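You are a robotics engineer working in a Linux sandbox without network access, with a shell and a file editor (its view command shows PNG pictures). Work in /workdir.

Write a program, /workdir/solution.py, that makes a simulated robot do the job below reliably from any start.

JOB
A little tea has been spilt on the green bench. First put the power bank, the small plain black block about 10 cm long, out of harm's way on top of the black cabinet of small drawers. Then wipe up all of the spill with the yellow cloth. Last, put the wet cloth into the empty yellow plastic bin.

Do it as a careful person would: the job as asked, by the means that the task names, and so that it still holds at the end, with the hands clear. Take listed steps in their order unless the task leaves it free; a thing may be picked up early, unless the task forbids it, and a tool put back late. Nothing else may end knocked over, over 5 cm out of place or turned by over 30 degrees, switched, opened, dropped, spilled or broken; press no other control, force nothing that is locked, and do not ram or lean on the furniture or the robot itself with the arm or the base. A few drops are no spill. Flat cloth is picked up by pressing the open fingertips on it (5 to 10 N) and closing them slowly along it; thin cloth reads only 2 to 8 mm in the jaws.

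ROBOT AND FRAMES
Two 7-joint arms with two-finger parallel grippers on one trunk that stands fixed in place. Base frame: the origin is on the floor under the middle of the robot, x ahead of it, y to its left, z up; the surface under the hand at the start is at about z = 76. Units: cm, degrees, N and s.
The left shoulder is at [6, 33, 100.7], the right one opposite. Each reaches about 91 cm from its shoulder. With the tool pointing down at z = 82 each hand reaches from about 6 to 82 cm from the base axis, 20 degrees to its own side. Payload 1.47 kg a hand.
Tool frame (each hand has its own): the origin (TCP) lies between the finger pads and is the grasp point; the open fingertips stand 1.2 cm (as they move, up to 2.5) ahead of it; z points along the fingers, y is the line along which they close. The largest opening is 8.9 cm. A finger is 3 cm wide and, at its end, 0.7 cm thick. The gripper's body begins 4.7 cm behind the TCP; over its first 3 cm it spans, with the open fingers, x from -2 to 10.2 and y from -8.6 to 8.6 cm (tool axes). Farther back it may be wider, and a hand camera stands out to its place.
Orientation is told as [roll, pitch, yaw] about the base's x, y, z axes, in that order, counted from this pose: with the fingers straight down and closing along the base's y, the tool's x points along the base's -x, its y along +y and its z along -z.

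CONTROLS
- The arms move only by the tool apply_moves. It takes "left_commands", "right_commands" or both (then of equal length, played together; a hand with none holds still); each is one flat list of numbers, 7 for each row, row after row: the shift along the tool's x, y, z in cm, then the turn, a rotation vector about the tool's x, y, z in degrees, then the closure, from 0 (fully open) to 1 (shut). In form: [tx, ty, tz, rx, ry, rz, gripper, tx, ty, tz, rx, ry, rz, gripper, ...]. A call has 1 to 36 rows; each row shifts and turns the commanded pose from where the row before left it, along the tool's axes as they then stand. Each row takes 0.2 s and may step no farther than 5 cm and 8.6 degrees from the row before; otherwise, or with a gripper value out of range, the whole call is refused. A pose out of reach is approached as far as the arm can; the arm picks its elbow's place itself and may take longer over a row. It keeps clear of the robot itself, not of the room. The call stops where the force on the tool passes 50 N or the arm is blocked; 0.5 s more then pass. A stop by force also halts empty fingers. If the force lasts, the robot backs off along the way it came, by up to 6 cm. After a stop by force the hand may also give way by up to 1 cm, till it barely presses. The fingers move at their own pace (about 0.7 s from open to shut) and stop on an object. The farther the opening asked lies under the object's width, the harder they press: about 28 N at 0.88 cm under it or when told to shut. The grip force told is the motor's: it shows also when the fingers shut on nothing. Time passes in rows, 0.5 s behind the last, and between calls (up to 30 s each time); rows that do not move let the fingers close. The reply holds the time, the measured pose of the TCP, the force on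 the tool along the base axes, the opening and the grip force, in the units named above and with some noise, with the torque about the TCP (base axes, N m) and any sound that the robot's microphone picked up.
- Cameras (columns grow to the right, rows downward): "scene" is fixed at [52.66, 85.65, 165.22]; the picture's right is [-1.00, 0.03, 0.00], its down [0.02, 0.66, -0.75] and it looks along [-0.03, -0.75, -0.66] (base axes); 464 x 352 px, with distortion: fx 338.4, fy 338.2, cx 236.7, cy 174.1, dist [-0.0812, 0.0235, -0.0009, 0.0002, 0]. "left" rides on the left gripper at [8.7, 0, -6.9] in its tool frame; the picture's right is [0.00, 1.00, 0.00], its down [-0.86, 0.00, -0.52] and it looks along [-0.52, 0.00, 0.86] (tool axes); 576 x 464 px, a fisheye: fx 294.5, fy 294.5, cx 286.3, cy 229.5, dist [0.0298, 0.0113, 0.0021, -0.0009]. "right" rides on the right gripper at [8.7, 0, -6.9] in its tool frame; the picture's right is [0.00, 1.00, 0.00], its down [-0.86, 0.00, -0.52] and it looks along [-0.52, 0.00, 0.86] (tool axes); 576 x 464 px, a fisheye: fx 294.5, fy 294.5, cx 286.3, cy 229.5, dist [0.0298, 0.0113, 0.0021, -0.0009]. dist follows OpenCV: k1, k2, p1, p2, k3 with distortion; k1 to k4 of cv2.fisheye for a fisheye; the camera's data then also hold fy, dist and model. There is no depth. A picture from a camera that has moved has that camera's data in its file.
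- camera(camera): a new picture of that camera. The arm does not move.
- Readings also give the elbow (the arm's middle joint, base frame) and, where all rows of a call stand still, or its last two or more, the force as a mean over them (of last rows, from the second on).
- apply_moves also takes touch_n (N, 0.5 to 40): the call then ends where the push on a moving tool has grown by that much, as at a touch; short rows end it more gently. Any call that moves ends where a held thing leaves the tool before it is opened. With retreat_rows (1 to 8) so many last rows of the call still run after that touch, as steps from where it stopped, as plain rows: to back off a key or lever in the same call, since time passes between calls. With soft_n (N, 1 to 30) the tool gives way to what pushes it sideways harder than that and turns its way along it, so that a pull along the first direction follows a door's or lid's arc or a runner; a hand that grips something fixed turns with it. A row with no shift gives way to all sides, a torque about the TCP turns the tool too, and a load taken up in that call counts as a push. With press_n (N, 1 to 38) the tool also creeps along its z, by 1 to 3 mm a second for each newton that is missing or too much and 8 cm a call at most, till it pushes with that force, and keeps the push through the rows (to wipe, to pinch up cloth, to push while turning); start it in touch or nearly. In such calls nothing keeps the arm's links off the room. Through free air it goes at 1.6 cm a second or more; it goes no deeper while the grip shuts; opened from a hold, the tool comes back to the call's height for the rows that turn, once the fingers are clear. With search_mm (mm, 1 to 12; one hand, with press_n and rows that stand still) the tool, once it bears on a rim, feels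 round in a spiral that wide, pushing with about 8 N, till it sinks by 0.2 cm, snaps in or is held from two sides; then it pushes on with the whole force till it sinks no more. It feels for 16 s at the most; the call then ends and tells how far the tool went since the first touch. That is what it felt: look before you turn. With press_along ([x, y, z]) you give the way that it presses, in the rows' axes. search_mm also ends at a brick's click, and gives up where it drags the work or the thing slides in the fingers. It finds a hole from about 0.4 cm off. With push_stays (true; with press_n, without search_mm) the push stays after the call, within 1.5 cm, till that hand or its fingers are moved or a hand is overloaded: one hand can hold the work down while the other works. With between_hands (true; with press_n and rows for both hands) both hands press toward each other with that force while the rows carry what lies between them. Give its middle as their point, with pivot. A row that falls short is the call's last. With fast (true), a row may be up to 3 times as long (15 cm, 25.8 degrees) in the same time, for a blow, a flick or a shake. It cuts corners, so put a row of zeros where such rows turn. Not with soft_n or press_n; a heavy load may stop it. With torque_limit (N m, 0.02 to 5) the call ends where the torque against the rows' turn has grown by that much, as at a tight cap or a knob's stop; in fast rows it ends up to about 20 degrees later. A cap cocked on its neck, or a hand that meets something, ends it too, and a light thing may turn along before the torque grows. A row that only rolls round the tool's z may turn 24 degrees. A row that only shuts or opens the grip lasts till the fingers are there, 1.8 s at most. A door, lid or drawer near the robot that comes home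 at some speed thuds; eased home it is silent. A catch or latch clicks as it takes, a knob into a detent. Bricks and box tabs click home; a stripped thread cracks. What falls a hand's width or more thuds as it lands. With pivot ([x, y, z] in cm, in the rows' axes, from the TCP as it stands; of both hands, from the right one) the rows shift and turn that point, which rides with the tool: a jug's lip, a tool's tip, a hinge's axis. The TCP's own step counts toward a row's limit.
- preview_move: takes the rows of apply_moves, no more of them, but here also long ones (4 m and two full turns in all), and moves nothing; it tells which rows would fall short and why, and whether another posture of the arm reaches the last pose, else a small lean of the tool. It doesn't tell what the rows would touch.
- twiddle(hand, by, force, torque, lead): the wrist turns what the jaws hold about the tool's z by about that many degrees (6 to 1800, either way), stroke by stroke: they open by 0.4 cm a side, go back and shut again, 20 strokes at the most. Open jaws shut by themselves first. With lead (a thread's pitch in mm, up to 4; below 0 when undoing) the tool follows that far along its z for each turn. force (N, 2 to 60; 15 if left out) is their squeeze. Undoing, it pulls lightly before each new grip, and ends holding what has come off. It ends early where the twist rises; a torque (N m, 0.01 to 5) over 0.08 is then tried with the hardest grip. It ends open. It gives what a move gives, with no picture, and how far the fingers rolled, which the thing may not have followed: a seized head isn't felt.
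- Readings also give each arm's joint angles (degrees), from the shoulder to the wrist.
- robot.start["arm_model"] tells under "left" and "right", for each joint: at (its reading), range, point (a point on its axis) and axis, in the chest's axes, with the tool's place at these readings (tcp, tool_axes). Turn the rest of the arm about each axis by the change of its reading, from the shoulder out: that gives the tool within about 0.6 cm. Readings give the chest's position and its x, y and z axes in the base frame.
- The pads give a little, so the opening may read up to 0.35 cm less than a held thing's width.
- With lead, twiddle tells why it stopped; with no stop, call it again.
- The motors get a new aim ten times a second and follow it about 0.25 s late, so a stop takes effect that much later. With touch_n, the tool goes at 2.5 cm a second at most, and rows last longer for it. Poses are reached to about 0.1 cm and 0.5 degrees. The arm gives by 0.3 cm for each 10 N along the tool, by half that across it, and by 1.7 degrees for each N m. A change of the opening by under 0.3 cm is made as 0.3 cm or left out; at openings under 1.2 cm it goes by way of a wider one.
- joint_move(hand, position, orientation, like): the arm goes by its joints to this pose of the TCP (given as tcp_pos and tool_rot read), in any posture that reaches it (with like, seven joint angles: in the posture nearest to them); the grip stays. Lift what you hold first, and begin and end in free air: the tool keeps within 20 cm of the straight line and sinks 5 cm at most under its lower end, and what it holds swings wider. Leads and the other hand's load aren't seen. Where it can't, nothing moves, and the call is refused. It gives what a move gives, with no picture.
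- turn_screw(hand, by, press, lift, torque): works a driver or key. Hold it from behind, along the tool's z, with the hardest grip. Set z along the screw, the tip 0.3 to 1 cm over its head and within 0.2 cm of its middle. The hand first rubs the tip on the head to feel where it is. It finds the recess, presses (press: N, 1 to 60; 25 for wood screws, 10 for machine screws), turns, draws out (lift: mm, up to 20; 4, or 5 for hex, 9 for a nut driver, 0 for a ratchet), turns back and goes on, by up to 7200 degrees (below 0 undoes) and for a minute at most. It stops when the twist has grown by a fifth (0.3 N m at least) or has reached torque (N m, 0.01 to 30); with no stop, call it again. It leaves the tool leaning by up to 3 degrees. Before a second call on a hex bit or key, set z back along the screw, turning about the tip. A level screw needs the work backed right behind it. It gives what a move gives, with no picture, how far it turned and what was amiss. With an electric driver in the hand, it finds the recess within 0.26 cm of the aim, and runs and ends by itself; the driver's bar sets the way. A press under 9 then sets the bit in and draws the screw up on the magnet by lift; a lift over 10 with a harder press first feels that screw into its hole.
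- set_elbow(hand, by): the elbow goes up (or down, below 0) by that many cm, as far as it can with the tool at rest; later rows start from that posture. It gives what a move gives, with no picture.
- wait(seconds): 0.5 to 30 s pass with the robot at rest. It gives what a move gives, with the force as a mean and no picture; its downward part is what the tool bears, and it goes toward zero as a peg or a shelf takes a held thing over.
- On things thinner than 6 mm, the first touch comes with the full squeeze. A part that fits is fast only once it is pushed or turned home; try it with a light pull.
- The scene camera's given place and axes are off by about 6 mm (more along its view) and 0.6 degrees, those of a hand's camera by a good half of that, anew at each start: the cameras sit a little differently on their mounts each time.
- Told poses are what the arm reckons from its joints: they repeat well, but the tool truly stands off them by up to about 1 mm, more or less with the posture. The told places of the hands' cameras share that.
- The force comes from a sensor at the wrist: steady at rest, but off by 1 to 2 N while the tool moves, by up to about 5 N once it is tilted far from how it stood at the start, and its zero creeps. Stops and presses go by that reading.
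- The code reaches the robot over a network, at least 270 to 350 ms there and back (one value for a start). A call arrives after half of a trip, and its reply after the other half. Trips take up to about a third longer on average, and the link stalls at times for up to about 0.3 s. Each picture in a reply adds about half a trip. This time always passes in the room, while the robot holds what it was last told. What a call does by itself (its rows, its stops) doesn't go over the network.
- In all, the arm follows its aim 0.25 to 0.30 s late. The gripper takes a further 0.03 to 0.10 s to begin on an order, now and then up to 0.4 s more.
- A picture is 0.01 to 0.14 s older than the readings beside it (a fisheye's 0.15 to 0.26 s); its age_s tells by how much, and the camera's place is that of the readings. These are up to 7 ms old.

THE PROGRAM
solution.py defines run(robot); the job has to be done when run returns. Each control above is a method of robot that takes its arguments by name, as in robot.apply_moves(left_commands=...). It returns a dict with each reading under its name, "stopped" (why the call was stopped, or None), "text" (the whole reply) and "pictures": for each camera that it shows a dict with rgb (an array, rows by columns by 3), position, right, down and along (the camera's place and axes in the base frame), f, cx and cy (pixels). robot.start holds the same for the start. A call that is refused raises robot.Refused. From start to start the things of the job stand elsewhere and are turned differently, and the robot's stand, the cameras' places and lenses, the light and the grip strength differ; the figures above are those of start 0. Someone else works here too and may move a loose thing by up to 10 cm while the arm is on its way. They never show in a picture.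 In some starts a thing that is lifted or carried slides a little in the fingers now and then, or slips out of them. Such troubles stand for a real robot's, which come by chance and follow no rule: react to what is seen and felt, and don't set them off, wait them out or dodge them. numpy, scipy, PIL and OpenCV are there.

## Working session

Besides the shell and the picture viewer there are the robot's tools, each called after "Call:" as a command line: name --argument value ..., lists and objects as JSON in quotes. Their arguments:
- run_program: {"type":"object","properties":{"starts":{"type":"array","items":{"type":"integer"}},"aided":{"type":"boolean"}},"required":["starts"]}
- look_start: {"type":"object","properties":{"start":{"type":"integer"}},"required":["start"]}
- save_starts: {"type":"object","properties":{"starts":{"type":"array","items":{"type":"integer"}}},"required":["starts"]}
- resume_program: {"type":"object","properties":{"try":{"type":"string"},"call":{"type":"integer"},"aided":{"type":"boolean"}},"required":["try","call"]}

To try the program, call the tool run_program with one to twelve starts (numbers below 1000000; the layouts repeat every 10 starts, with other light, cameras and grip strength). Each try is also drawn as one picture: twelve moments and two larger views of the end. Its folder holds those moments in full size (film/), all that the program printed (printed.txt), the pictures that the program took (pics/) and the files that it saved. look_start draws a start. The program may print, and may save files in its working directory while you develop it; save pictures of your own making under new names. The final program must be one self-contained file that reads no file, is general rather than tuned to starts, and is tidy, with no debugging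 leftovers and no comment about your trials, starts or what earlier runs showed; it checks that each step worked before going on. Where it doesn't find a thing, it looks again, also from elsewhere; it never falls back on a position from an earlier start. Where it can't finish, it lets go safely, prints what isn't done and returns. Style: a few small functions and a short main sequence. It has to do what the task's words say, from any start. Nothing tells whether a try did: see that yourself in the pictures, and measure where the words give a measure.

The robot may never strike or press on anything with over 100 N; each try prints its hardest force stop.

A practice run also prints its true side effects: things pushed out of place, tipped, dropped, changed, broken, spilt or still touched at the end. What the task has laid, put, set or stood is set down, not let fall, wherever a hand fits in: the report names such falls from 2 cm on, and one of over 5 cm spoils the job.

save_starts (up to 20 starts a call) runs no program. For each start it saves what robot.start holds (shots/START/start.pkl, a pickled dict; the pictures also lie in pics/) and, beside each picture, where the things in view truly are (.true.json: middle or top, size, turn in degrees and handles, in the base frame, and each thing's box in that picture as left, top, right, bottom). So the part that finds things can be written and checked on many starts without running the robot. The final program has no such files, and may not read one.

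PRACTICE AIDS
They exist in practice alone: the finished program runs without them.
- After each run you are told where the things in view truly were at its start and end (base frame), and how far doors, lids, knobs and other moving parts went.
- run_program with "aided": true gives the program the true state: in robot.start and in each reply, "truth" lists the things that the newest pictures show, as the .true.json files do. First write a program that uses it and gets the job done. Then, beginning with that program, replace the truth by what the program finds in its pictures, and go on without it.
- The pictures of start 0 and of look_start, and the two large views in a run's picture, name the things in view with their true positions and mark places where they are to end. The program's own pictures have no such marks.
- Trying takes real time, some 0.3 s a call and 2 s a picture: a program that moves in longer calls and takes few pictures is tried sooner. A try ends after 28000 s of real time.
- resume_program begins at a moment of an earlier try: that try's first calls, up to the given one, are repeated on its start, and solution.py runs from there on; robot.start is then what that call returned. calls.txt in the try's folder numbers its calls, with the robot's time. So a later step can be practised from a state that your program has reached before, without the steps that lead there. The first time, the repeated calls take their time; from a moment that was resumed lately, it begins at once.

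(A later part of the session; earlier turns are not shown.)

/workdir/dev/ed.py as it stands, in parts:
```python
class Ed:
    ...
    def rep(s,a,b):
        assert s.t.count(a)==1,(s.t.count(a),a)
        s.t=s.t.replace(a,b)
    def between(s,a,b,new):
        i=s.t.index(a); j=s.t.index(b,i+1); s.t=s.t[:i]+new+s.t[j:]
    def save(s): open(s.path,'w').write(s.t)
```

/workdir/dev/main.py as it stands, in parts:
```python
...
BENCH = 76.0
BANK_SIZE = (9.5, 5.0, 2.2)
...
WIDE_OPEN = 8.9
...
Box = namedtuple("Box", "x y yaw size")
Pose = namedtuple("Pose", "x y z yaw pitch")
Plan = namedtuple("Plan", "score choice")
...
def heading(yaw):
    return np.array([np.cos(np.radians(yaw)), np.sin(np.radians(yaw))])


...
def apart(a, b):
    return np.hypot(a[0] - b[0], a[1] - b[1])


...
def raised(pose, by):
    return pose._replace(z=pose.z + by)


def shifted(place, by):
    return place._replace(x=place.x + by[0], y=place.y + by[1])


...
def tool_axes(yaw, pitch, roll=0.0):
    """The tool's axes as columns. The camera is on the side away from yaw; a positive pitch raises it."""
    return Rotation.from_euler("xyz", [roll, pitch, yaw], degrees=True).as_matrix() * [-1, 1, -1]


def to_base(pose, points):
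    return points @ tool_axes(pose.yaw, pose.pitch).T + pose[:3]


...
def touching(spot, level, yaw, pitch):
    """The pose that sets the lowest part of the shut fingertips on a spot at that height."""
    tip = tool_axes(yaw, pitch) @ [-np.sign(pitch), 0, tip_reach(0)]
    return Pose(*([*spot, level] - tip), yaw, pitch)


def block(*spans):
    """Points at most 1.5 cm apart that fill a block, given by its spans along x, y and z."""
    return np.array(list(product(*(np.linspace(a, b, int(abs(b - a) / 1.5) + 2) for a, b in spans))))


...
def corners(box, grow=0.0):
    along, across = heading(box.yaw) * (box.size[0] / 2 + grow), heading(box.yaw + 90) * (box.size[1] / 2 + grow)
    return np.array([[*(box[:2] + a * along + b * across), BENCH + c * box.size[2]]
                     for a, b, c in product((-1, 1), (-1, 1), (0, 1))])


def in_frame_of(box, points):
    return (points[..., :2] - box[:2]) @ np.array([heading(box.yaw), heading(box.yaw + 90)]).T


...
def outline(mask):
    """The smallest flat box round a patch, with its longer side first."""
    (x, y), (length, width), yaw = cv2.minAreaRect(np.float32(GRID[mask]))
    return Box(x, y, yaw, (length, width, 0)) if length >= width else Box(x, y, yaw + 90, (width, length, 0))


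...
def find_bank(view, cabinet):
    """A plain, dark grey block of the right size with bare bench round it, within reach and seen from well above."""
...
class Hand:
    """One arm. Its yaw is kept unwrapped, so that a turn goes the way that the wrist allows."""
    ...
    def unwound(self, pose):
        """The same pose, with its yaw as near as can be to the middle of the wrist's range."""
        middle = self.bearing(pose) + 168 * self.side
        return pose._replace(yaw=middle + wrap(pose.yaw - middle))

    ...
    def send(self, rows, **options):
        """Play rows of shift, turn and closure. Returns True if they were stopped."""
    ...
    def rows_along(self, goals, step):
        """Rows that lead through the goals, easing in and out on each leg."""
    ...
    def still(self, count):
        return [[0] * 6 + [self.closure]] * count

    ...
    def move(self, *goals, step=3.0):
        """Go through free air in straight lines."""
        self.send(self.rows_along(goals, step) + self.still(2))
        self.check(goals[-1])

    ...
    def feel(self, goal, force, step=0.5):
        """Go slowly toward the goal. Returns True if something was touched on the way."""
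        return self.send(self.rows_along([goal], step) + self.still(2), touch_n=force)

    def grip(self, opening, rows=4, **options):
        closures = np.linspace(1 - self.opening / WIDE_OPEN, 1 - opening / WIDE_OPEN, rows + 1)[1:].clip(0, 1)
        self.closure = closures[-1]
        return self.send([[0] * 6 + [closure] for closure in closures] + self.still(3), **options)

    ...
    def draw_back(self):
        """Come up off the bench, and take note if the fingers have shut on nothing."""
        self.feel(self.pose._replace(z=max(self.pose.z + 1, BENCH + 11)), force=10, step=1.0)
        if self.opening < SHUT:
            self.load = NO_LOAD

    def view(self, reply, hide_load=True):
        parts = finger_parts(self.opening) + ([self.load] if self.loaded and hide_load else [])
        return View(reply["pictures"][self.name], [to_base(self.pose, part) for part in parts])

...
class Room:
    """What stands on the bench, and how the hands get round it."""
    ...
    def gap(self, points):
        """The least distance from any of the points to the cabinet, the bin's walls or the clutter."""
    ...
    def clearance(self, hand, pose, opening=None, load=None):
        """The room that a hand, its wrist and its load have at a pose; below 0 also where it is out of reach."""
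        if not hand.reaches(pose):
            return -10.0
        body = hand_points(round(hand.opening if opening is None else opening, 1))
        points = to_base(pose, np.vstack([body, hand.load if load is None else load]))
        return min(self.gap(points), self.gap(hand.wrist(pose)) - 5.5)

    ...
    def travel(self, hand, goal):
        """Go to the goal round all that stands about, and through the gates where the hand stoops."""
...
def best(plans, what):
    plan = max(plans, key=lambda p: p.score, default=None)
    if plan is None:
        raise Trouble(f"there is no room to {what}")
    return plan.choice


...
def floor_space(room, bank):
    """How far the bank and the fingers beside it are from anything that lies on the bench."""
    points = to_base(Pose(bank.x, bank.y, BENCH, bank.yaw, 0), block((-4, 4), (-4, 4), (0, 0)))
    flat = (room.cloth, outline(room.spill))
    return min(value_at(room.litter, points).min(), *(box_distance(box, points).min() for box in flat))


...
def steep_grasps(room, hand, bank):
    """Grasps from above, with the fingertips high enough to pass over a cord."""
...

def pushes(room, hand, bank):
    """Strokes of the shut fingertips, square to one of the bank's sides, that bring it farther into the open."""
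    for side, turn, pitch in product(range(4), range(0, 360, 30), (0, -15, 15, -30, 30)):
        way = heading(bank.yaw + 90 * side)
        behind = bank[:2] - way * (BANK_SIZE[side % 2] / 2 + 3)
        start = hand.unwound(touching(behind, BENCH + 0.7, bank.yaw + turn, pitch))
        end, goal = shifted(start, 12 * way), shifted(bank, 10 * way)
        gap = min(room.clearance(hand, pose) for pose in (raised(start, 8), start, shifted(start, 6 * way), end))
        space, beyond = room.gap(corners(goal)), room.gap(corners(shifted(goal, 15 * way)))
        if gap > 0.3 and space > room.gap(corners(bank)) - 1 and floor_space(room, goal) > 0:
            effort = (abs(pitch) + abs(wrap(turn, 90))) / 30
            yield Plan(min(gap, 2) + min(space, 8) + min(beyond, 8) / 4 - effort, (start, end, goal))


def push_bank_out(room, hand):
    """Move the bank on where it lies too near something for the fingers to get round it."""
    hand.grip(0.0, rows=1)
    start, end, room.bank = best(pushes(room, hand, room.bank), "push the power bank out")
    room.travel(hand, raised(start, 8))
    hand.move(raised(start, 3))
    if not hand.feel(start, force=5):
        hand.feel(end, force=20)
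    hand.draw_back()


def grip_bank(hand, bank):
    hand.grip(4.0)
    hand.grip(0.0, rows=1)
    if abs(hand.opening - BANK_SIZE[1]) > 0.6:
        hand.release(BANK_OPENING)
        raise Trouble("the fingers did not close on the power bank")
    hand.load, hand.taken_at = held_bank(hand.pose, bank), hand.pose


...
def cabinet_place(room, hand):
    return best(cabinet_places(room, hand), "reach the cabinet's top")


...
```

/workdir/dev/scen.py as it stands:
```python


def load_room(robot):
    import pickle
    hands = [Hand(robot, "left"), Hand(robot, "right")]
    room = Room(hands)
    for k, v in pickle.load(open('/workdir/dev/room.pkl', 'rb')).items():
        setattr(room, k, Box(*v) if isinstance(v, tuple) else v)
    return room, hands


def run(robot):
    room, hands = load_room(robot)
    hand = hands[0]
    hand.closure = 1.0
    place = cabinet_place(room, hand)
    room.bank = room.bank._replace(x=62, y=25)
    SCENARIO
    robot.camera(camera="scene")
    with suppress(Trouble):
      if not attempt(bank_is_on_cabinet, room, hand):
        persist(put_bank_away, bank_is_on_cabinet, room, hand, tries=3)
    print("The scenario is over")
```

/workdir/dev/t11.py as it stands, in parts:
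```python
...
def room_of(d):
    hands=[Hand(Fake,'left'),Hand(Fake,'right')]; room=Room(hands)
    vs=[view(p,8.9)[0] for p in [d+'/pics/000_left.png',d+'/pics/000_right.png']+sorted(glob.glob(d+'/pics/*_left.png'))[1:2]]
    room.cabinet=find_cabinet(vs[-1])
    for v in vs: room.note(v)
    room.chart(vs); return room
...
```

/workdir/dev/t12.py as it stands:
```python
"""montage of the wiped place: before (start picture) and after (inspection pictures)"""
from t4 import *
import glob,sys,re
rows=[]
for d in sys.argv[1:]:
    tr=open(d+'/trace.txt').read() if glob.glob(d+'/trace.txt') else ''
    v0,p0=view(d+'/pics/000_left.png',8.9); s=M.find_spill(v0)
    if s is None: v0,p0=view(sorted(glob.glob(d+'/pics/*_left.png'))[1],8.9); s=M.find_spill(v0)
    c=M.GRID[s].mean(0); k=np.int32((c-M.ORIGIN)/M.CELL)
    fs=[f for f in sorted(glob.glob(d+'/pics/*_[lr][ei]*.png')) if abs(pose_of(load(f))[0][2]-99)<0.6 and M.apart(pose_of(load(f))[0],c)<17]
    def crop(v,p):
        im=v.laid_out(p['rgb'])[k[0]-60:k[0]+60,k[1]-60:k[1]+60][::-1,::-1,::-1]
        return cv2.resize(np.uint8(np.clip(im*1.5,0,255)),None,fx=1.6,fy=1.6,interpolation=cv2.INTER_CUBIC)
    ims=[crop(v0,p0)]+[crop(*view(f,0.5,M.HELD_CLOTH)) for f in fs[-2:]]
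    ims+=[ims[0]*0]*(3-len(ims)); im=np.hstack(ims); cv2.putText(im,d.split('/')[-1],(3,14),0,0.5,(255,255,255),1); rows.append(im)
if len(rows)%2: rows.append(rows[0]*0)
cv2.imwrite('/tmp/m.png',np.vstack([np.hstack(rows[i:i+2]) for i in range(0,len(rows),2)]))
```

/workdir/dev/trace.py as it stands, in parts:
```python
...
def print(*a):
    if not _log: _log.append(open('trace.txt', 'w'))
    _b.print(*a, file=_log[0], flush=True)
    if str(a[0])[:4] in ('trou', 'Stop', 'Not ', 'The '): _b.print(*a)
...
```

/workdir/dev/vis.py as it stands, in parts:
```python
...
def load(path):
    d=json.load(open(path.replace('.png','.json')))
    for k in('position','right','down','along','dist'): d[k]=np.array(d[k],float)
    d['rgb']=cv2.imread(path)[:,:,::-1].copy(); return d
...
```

View /workdir/runs/029_start53/film.png

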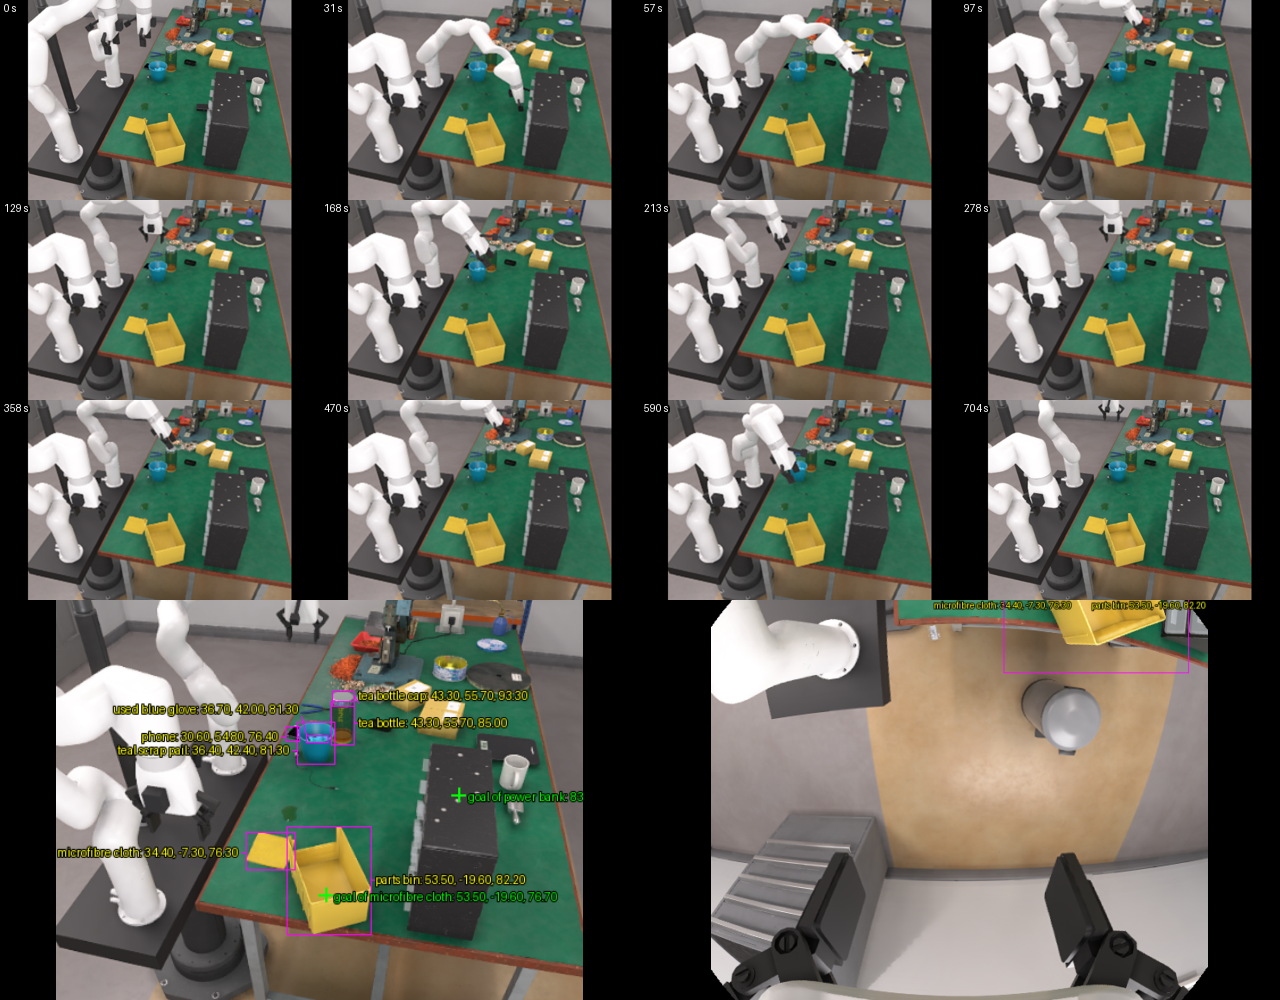

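```bash
cd /workdir && head -60 runs/029_start53/calls.txt | cut -c1-220; ls runs/029_start53/pics | grep png | head -40; ls runs/029_start53 runs/029_start53/film
```

```text
1 4.6 s apply_moves
2 12.7 s apply_moves
3 13.0 s camera
4 17.9 s apply_moves
5 19.4 s apply_moves
6 19.7 s camera
7 24.6 s apply_moves
8 24.9 s camera
9 26.6 s apply_moves
10 28.3 s apply_moves
11 31.1 s apply_moves
12 31.5 s camera
13 34.8 s apply_moves
14 36.9 s apply_moves
15 39.9 s apply_moves
16 44.4 s apply_moves
17 46.1 s apply_moves
18 50.0 s apply_moves
19 50.3 s camera
20 52.9 s apply_moves
21 56.9 s apply_moves
22 57.2 s camera
23 59.8 s apply_moves
24 60.2 s camera
25 61.4 s camera
26 65.3 s apply_moves
27 65.6 s camera
28 68.8 s apply_moves
29 73.0 s apply_moves
30 74.6 s apply_moves
31 77.3 s apply_moves
32 84.2 s apply_moves
33 88.8 s apply_moves
34 91.0 s apply_moves
35 95.5 s apply_moves
36 97.1 s apply_moves
37 101.4 s apply_moves
38 101.7 s camera
39 104.5 s apply_moves
40 104.8 s camera
41 106.1 s camera
42 110.0 s apply_moves
43 110.4 s camera
44 113.6 s apply_moves
45 113.9 s camera
46 117.7 s apply_moves
47 118.1 s camera
48 123.0 s apply_moves
49 123.3 s camera
50 129.2 s apply_moves
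51 129.5 s camera
52 138.6 s apply_moves
53 138.9 s camera
54 145.0 s apply_moves
55 145.5 s camera
56 147.9 s apply_moves
57 151.6 s apply_moves
58 151.9 s camera
59 154.5 s apply_moves
60 154.8 s camera
000_left.png
000_right.png
000_scene.png
004_left.png
008_left.png
011_left.png
016_left.png
026_left.png
030_left.png
032_left.png
033_left.png
036_left.png
051_left.png
054_left.png
055_left.png
058_left.png
060_left.png
063_left.png
065_left.png
068_left.png
071_left.png
073_left.png
077_left.png
079_left.png
080_left.png
083_left.png
085_left.png
088_left.png
090_left.png
093_left.png
096_left.png
098_left.png
102_left.png
104_left.png
105_left.png
107_left.png
110_left.png
112_left.png
114_left.png
117_left.png
runs/029_start53:
calls.txt
film
film.png
pics
printed.txt
solution.py

runs/029_start53/film:
00_0s.png
01_31s.png
02_57s.png
03_97s.png
04_129s.png
05_168s.png
06_213s.png
07_278s.png
08_358s.png
09_470s.png
10_590s.png
11_704s.png
```

```bash
cd /workdir && P=runs/029_start53/pics; python3 dev/mont.py /tmp/m.png 3 $P/004_left.png $P/008_left.png $P/011_left.png $P/016_left.png $P/026_left.png $P/030_left.png $P/032_left.png $P/033_left.png $P/036_left.png; python3 dev/mont.py /tmp/m2.png 2 runs/029_start53/film/00_0s.png runs/029_start53/film/01_31s.png runs/029_start53/film/02_57s.png runs/029_start53/film/03_97s.png; cat dev/mont.py; cat $P/016_left.json
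```

```text
import sys,cv2,numpy as np
out=sys.argv[1]; cols=int(sys.argv[2]); ims=[]
for f in sys.argv[3:]:
    im=cv2.imread(f); im=cv2.resize(im,(576,464)); cv2.putText(im,f.split('/')[-1],(5,20),0,0.6,(0,0,255),2); ims.append(im)
while len(ims)%cols: ims.append(ims[0]*0)
cv2.imwrite(out,np.vstack([np.hstack(ims[i:i+cols]) for i in range(0,len(ims),cols)]))
{"position": [76.39, 16.1, 88.19], "right": [0.1094, -0.994, -0.0012], "down": [-0.9555, -0.1055, 0.2756], "along": [-0.274, -0.029, -0.9613], "f": 294.5, "cx": 286.3, "cy": 229.5, "fy": 294.5, "dist": [0.0298, 0.0113, 0.0021, -0.0009], "model": "fisheye", "age_s": 0.188}
```

View /tmp/m.png

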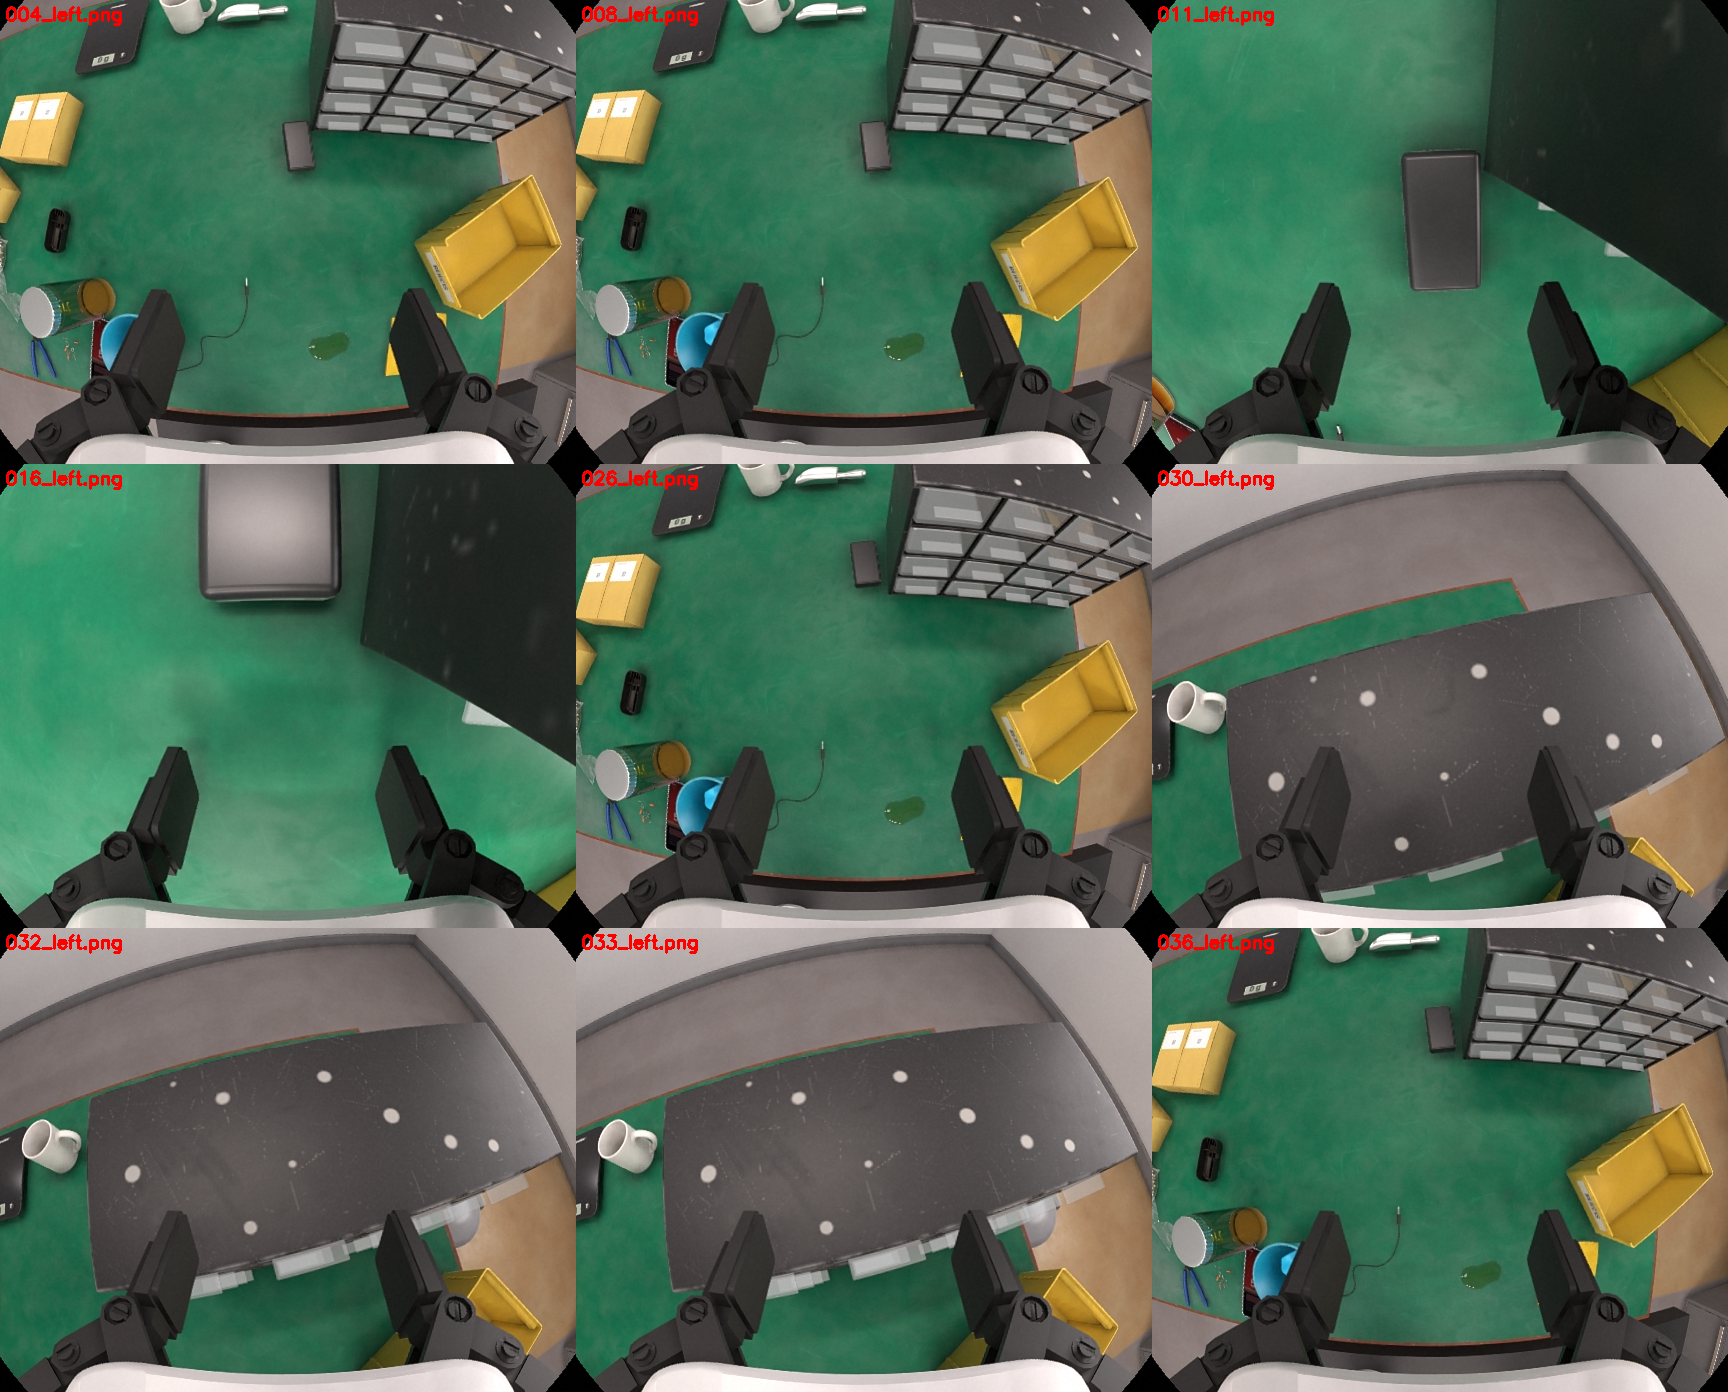

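View /tmp/m2.png

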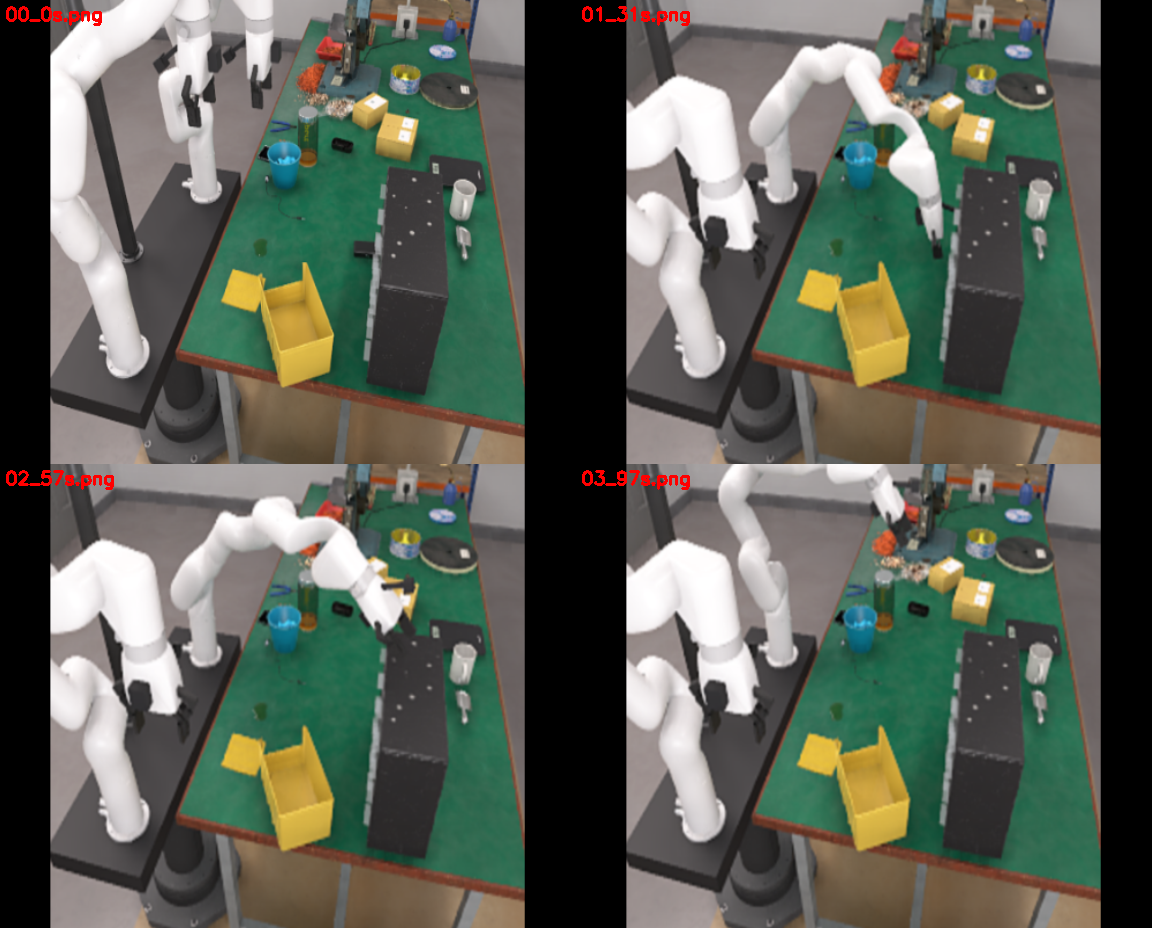

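```bash
cd /workdir && P=runs/029_start53/pics; python3 dev/mont.py /tmp/m.png 3 $P/051_left.png $P/054_left.png $P/058_left.png $P/060_left.png $P/063_left.png $P/065_left.png; cat dev/t4.py | head -30; cat dev/mks.sh; ls dev
```

```text
from off import *
import pickle,time
def truth(i):
    t={}
    for c in ['scene','left','right']:
        for x in json.load(open(f'/workdir/shots/{i}/pics/000_{c}.true.json'))['things']: t[x['name']]=x
    return t
def views(i):
    s=pickle.load(open(f'/workdir/shots/{i}/start.pkl','rb'))
    return [M.View(s['pictures'][h],[p@M.tool_axes(0,0).T+s[h+'_tcp_pos'] for p in M.finger_parts(8.9)]) for h in('left','right')]
if __name__=='__main__':
  for i in range(20):
    t=truth(i)['parts bin']; out=[]
    for v in views(i):
        t0=time.time(); b=M.find_bin(v); dt=time.time()-t0
        out.append('None %.1fs'%dt if b is None else '%5.2f %5.2f %6.1f seen %.2f y %.2f %.1fs'%(b.x-t['centre'][0],b.y-t['centre'][1],M.wrap(b.yaw-t['yaw']+90),M.share(v.seen,v.bin_shadow(b)),M.share(v.yellow,v.bin_shadow(b)&v.seen),dt))
    print(i,t['centre'],t['yaw'],' | '.join(out))
  v,p=view('../runs/008_start0/pics/030_left.png'); print(M.find_bin(v))
cd /workdir; python3 - "$1" <<'P'
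import sys
s=open('dev/main.py').read()+open('dev/scen.py').read().replace('SCENARIO',sys.argv[1].replace('; ','\n    '))+open('dev/trace.py').read()
open('solution.py','w').write(s)
P
python3 -c "import solution" && echo ok
base.py
e20.py
e21.py
e22.py
e23.py
e24.py
e25.py
e26.py
e27.py
e28.py
ed.py
fk.py
m0.png
m10.png
m12.png
m14.png
m16.png
m18.png
m2.png
m4.png
m6.png
m8.png
main.py
main_v1.py
main_v2.py
main_v3.py
main_v4.py
main_v5.py
mk.sh
mkroom.py
mks.sh
mont.py
montage.py
off.py
part_see.py
room.pkl
scen.py
shots
t1.py
t10.py
t11.py
t12.py
t13.py
t14.py
t15.py
t16.py
t17.py
t18.py
t2.py
t3.py
t4.py
t5.py
t6.py
t7.py
t8.py
t9.py
tr.sh
trace.py
v.png
vis.py
```

View /tmp/m.png

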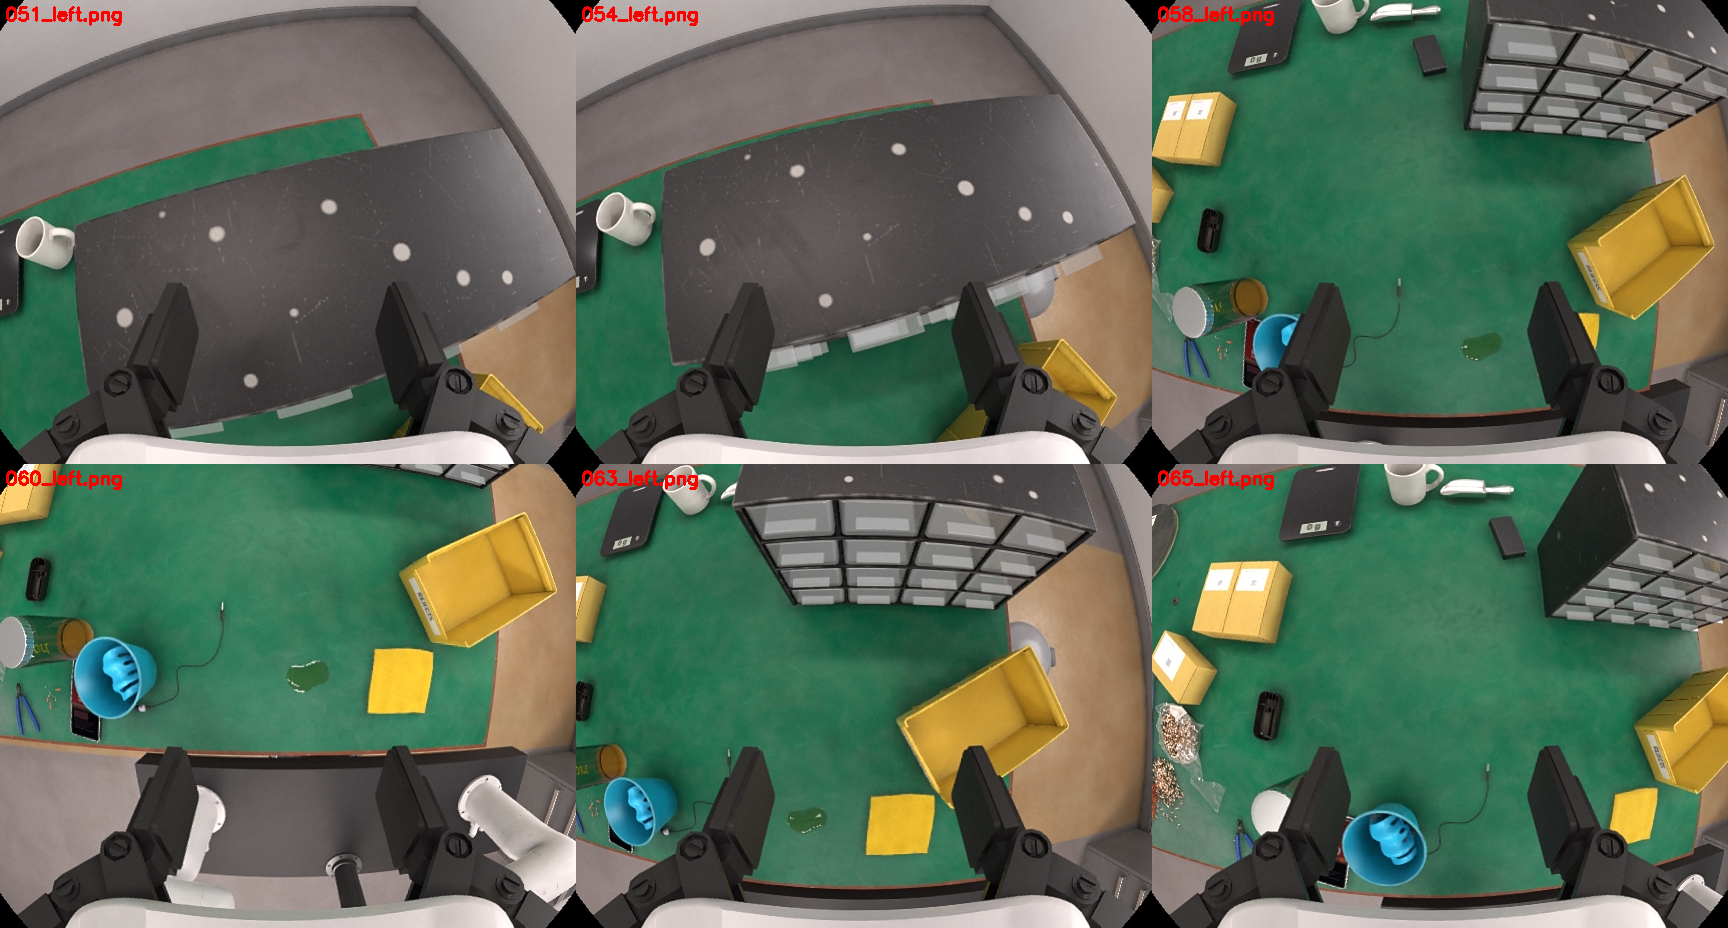

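```bash
cd /workdir/dev && cat scen.py; cat trace.py; cat mkroom.py; cat off.py; cat ed.py; cat tr.sh
```

```text
def load_room(robot):
    import pickle
    hands = [Hand(robot, "left"), Hand(robot, "right")]
    room = Room(hands)
    for k, v in pickle.load(open('/workdir/dev/room.pkl', 'rb')).items():
        setattr(room, k, Box(*v) if isinstance(v, tuple) else v)
    return room, hands


def run(robot):
    room, hands = load_room(robot)
    hand = hands[0]
    hand.closure = 1.0
    place = cabinet_place(room, hand)
    room.bank = room.bank._replace(x=62, y=25)
    SCENARIO
    robot.camera(camera="scene")
    with suppress(Trouble):
      if not attempt(bank_is_on_cabinet, room, hand):
        persist(put_bank_away, bank_is_on_cabinet, room, hand, tries=3)
    print("The scenario is over")


# ---- development tracing
import builtins as _b
_log = []
def print(*a):
    if not _log: _log.append(open('trace.txt', 'w'))
    _b.print(*a, file=_log[0], flush=True)
    if str(a[0])[:4] in ('trou', 'Stop', 'Not ', 'The '): _b.print(*a)
def _fmt(v):
    if isinstance(v, Box): return 'Box(%.2f %.2f %.1f %s)' % (v.x, v.y, v.yaw, np.round(v.size, 1) if v.size[2] == 0 else '')
    if isinstance(v, Pose): return 'Pose(%.2f %.2f %.2f %.1f %.1f)' % tuple(v)
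    if type(v) is tuple: return ' '.join(map(_fmt, v))
    if isinstance(v, list): return '%d x %s' % (len(v), _fmt(v[0]))
    if isinstance(v, np.ndarray) and v.shape == SHAPE: return 'map(%.2f cm2 at %s)' % (v.sum() * CELL ** 2, np.round(GRID[v].mean(0), 1) if v.any() else '')
    return str(v)
def _wrap(name):
    f = globals()[name]
    def g(*a, **k):
        r = f(*a, **k); print('  ', name, [x for x in a if isinstance(x, str)] or '', '->', _fmt(r)); return r
    globals()[name] = g
for _n in 'find_cabinet find_bin fit_bin find_bank find_cloth find_spill best find_bank_on_top folds_in_bin spill_is_gone'.split(): _wrap(_n)
_run = run
def run(robot):
    am, cam = robot.apply_moves, robot.camera
    count = [0]
    if len(robot.start.get('pictures', {})) < 2:
        robot.start = dict(robot.wait(seconds=0.5), pictures={h: cam(camera=h)['pictures'][h] for h in ('left', 'right')})
    class Proxy:
        start, Refused = robot.start, robot.Refused
        def apply_moves(self, **k):
            r = am(**k); count[0] += 1; h = 'left' if 'left_commands' in k else 'right'
            print('%d t%.0f %s n%d %s' % (count[0], r['time_s'], h[0], len(k[h + '_commands']) // 7, {a: b for a, b in k.items() if 'comm' not in a} or ''), r[h + '_tcp_pos'], r[h + '_tool_rot'], 'o', r[h + '_opening'], 'F', r[h + '_wrist_force'], 'j', [int(j) for j in r[h + '_joint angles']], (r['stopped'] or '').split('): ')[-1][:40], [l for l in r['text'].split('\n') if any(w in l for w in ('sound', 'short', 'heard'))] or '')
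            return r
        def joint_move(self, **k):
            count[0] += 1; h = k['hand']
            try: r = robot.joint_move(**k)
            except robot.Refused as e: print(count[0], 'REFUSED', k, e); raise
            print('%d t%.0f %s J' % (count[0], r['time_s'], h[0]), r[h + '_tcp_pos'], r[h + '_tool_rot'], 'o', r[h + '_opening'], 'F', r[h + '_wrist_force'], 'j', [int(j) for j in r[h + '_joint angles']], (r['stopped'] or '').split('): ')[-1][:40], [l for l in r['text'].split('\n') if any(w in l for w in ('sound', 'short', 'heard'))] or '')
            return r
        def camera(self, **k):
            r = cam(**k); count[0] += 1
            print(count[0], 'camera', k['camera'], [(t['name'][:10], t['centre'], t.get('yaw')) for t in r.get('truth', []) if t['name'] in ('power bank', 'parts bin', 'microfibre cloth')] or ''); return r
        def __getattr__(self, n):
            f = getattr(robot, n)
            def g(**k):
                count[0] += 1; print(count[0], n, k); return f(**k)
            return g
    _run(Proxy())
from t11 import *
import sys
r=room_of('../runs/'+sys.argv[1]); d={k:(tuple(v) if isinstance(v,Box) else v) for k,v in vars(r).items() if k!='hands'}
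pickle.dump(d,open('/workdir/dev/room.pkl','wb'))
"""offline helpers"""
import sys, numpy as np, cv2, json
sys.path.insert(0,'/workdir/dev')
import main as M
from vis import load
def pose_of(pic):
    r,d,a=(np.array(pic[k]) for k in('right','down','along'))
    # tool axes from camera axes
    C=np.array([[0,1,0],[-0.857,0,-0.515],[-0.515,0,0.857]])  # rows: cam axes in tool
    R=np.array([r,d,a]).T@C
    tcp=pic['position']-R@np.array([8.7,0,-6.9])
    return tcp,R
def view(path,opening=7.8,load_=None):
    pic=load(path); tcp,R=pose_of(pic)
    parts=M.finger_parts(opening)+([load_] if load_ is not None else [])
    return M.View(pic,[p@R.T+tcp for p in parts]),pic
def show(v,boxes=(),out='/tmp/v.png'):
    im=np.zeros((*M.SHAPE,3),np.uint8)
    im[v.seen]=(90,90,160); im[v.green]=(0,130,0); im[v.yellow]=(0,220,220); im[v.grey]=(128,128,128); im[v.olive>0.1]=(255,0,255)
    for b in boxes:
        if b is None: continue
        s=v.shadow(b); cs,_=cv2.findContours(np.uint8(s),0,1); cv2.drawContours(im,cs,-1,(255,255,255),1)
    im=im[::-1,::-1]
    if out: cv2.imwrite(out,im)
    return im
class Ed:
    def __init__(s,path='/workdir/dev/main.py'): s.path=path; s.t=open(path).read()
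    def rep(s,a,b):
        assert s.t.count(a)==1,(s.t.count(a),a)
        s.t=s.t.replace(a,b)
    def between(s,a,b,new):
        i=s.t.index(a); j=s.t.index(b,i+1); s.t=s.t[:i]+new+s.t[j:]
    def save(s): open(s.path,'w').write(s.t)
cd /workdir; d=${1:-$(ls -d runs/* | tail -1)}; echo $d; grep -v "fit_bin\|find_bin\|camera\|reach the cab" $d/trace.txt | sed 's/the force on the tool changed by as much/TOUCH/; s/ j \[.*\] / /' | cut -c1-150 | head -${2:-70}
```

```bash
cd /workdir/dev && cat > t19.py <<'EOF'
from t11 import *
d='../runs/029_start53'
room=room_of(d); hand=room.hands[0]
print(room.cabinet, room.bank)
for p in ('011','016','026','036','058','065'):
    v=view(f'{d}/pics/{p}_left.png',7.8)[0]; print(p, find_bank(v,room.cabinet))
bank=find_bank(view(f'{d}/pics/036_left.png',7.8)[0],room.cabinet)
print('gap',room.gap(corners(bank)))
hand.opening=0.0
for yaw,pitch in product(range(0,360,30),(0,-15,15,-30,30)):
    out=[]
    for a,b in product((-3,0),(0,1.2)):
        spot=bank[:2]+heading(bank.yaw)*a+heading(bank.yaw+90)*b
        p=hand.unwound(touching(spot,BENCH+2.2,yaw,pitch))
        out.append(min(room.clearance(hand,p),room.clearance(hand,raised(p,8))))
    if max(out)>0: print(yaw,pitch,np.round(out,1))
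EOF
python3 t19.py; python3 t12.py ../runs/029_start5[0126]
```

```text
Box(x=np.float64(83.16014949879009), y=np.float64(-7.489853093674395), yaw=np.float64(89.84536082474229), size=(38.8, 14.8, 30.0)) Box(x=np.float64(72.21068730729701), y=np.float64(15.789898427762356), yaw=np.float64(183.15789473684214), size=(9.5, 5.0, 2.2))
011 Box(x=np.float64(71.95011097469478), y=np.float64(15.557990689584623), yaw=np.float64(186.31578947368422), size=(9.5, 5.0, 2.2))
016 None
026 Box(x=np.float64(81.7814733510819), y=np.float64(17.574551286000258), yaw=np.float64(187.8947368421053), size=(9.5, 5.0, 2.2))
036 Box(x=np.float64(81.73617150538443), y=np.float64(17.500540995178817), yaw=np.float64(187.10526315789477), size=(9.5, 5.0, 2.2))
058 None
065 None
gap 2.5062425341802133
0 -30 [ 0.7 -0.5  0.4 -0.8]
150 30 [1.7 0.5 1.3 0.2]
180 30 [ 0.7 -0.5  0.4 -0.8]
300 -30 [-10.  -10.    2.9   1.7]
```

View /tmp/m.png

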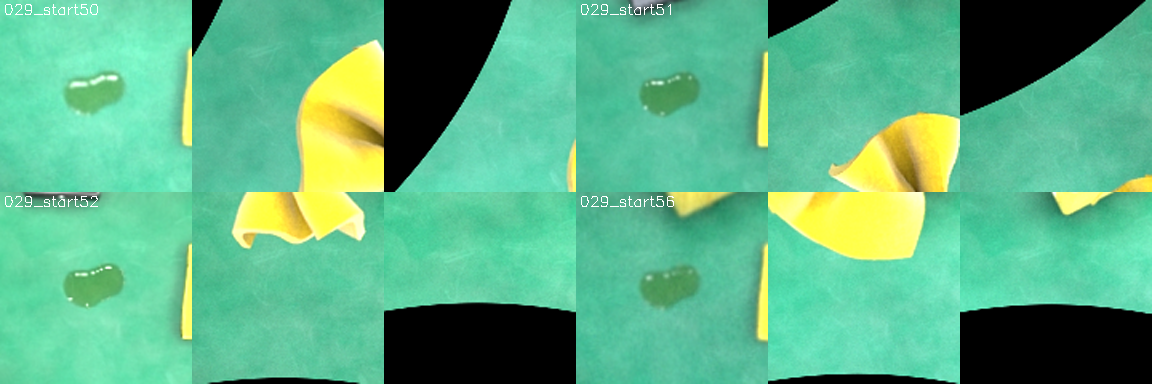

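```bash
cd /workdir/dev && cp main.py main_v6.py && python3 - <<'EOF'
from ed import Ed
e=Ed()
e.between("def pushes(room, hand, bank):","def grip_bank(",'''def open_places(room, hand, bank):
    """Shifts along the bench that take the bank to more room, at best to where the fingers get round it."""
    def space(shift):
        return room.gap(footprint(shifted(bank, shift), *BANK_SIZE[:2]) + [0, 0, 1])

    for direction, length in product(range(0, 360, 30), (6, 12)):
        shift = length * heading(direction)
        goal = shifted(bank, shift)
        free = min(space(t * shift) for t in (0.25, 0.5, 0.75, 1)) > min(space(0 * shift), 1) - 0.3
        if free and floor_space(room, goal) > 0 and 35 < apart(goal, hand.shoulder) < 72:
            yield Plan(max((plan.score for plan in steep_grasps(room, hand, goal)), default=-3) + min(space(shift), 8) / 2, shift)


def slides(room, hand, bank):
    """Strokes of the shut fingertips on the bank's top that draw it into the open."""
    places = sorted(open_places(room, hand, bank), key=lambda plan: -plan.score)[:5]
    for along, across, yaw, pitch in product((0, -2.5, 2.5), (0, -1.2, 1.2), range(0, 360, 30), (0, -15, 15, -30, 30)):
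        offset = along * heading(bank.yaw) + across * heading(bank.yaw + 90)
        start = hand.unwound(touching(bank[:2] + offset, BENCH + BANK_SIZE[2], yaw, pitch))
        if room.clearance(hand, start) > 0.5:
            for score, shift in places:
                stops = (raised(start, 8), start, shifted(start, shift / 2), shifted(start, shift))
                gap = min(room.clearance(hand, pose) for pose in stops)
                effort = abs(pitch) / 60 + np.linalg.norm(offset) / 3 - offset @ shift / 50
                if gap > 0.5:
                    yield Plan(score + min(gap, 3) - effort, (start, shift))


def slide_bank_out(room, hand):
    """Draw the bank along the bench where it lies too far off or too near something to be gripped."""
    hand.grip(0.0, rows=1)
    start, shift = best(slides(room, hand, room.bank), "slide the power bank out")
    room.travel(hand, raised(start, 8))
    hand.move(raised(start, 2))
    if hand.feel(raised(start, -1), force=4, step=0.3):
        press = {"press_n": 10, "press_along": list(tool_axes(start.yaw, start.pitch)[2] * -1)}
        hand.send(hand.still(5), **press)
        hand.send(hand.rows_along([shifted(start, shift)._replace(z=hand.pose.z)], step=0.6), **press)
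        room.bank = shifted(room.bank, shift)
    hand.draw_back()


''')
e.rep("        push_bank_out(room, hand)\n","        slide_bank_out(room, hand)\n")
e.rep('''    points = to_base(Pose(bank.x, bank.y, BENCH, bank.yaw, 0), block((-4, 4), (-4, 4), (0, 0)))
    flat = (room.cloth, outline(room.spill))
''','''    points, flat = footprint(bank, 8, 8), (room.cloth, outline(room.spill))
''')
e.rep('''def in_frame_of(box, points):''','''def footprint(box, length, width):
    """Points on the bench that fill a rectangle round the middle of a box."""
    return to_base(Pose(box.x, box.y, BENCH, box.yaw, 0), block((-length / 2, length / 2), (-width / 2, width / 2), (0, 0)))


def in_frame_of(box, points):''')
e.save()
EOF
cat > t19.py <<'EOF'
from t11 import *
d='../runs/029_start53'
room=room_of(d); hand=room.hands[0]; hand.opening=0.0
bank=find_bank(view(f'{d}/pics/036_left.png',7.8)[0],room.cabinet)
t0=time.time()
print([(round(s,1),np.round(c)) for s,c in sorted(open_places(room,hand,bank),key=lambda p:-p.score)], time.time()-t0)
pl=sorted(slides(room,hand,bank),key=lambda p:-p.score); print(len(pl),time.time()-t0)
for p in pl[:5]: print(round(p.score,2),np.round(p.choice[0],1),np.round(p.choice[1],1))
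EOF
python3 t19.py; python3 mkroom.py 029_start53
cat > scen.py <<'EOF'


def load_room(robot):
    import pickle
    hands = [Hand(robot, "left"), Hand(robot, "right")]
    room = Room(hands)
    for k, v in pickle.load(open('/workdir/dev/room.pkl', 'rb')).items():
        setattr(room, k, Box(*v) if isinstance(v, tuple) else v)
    return room, hands


def run(robot):
    room, hands = load_room(robot)
    hand = hands[0]
    hand.closure = 1 - hand.opening / WIDE_OPEN
    place = cabinet_place(room, hand)
    SCENARIO
    print("The scenario is over")
EOF
sh mks.sh 'room.sight_bank(hand.look()); persist(put_bank_away, bank_is_on_cabinet, room, hand, tries=3)'
```

```text
[(np.float64(7.4), array([-6., 10.])), (np.float64(7.4), array([-10.,   6.])), (np.float64(4.4), array([-12.,   0.])), (np.float64(-0.1), array([-5.,  3.])), (np.float64(-1.6), array([-6.,  0.]))] 0.19252657890319824
125 0.8462314605712891
9.85 [ 81.6  17.8  80.8 300.  -30. ] [-6.  10.4]
9.85 [ 81.6  17.8  80.8 300.  -30. ] [-10.4   6. ]
9.78 [ 81.4  19.   80.8 300.  -30. ] [-6.  10.4]
9.69 [ 81.4  19.   80.8 300.  -30. ] [-10.4   6. ]
9.65 [ 78.9  18.7  80.8 300.  -30. ] [-10.4   6. ]
ok
```

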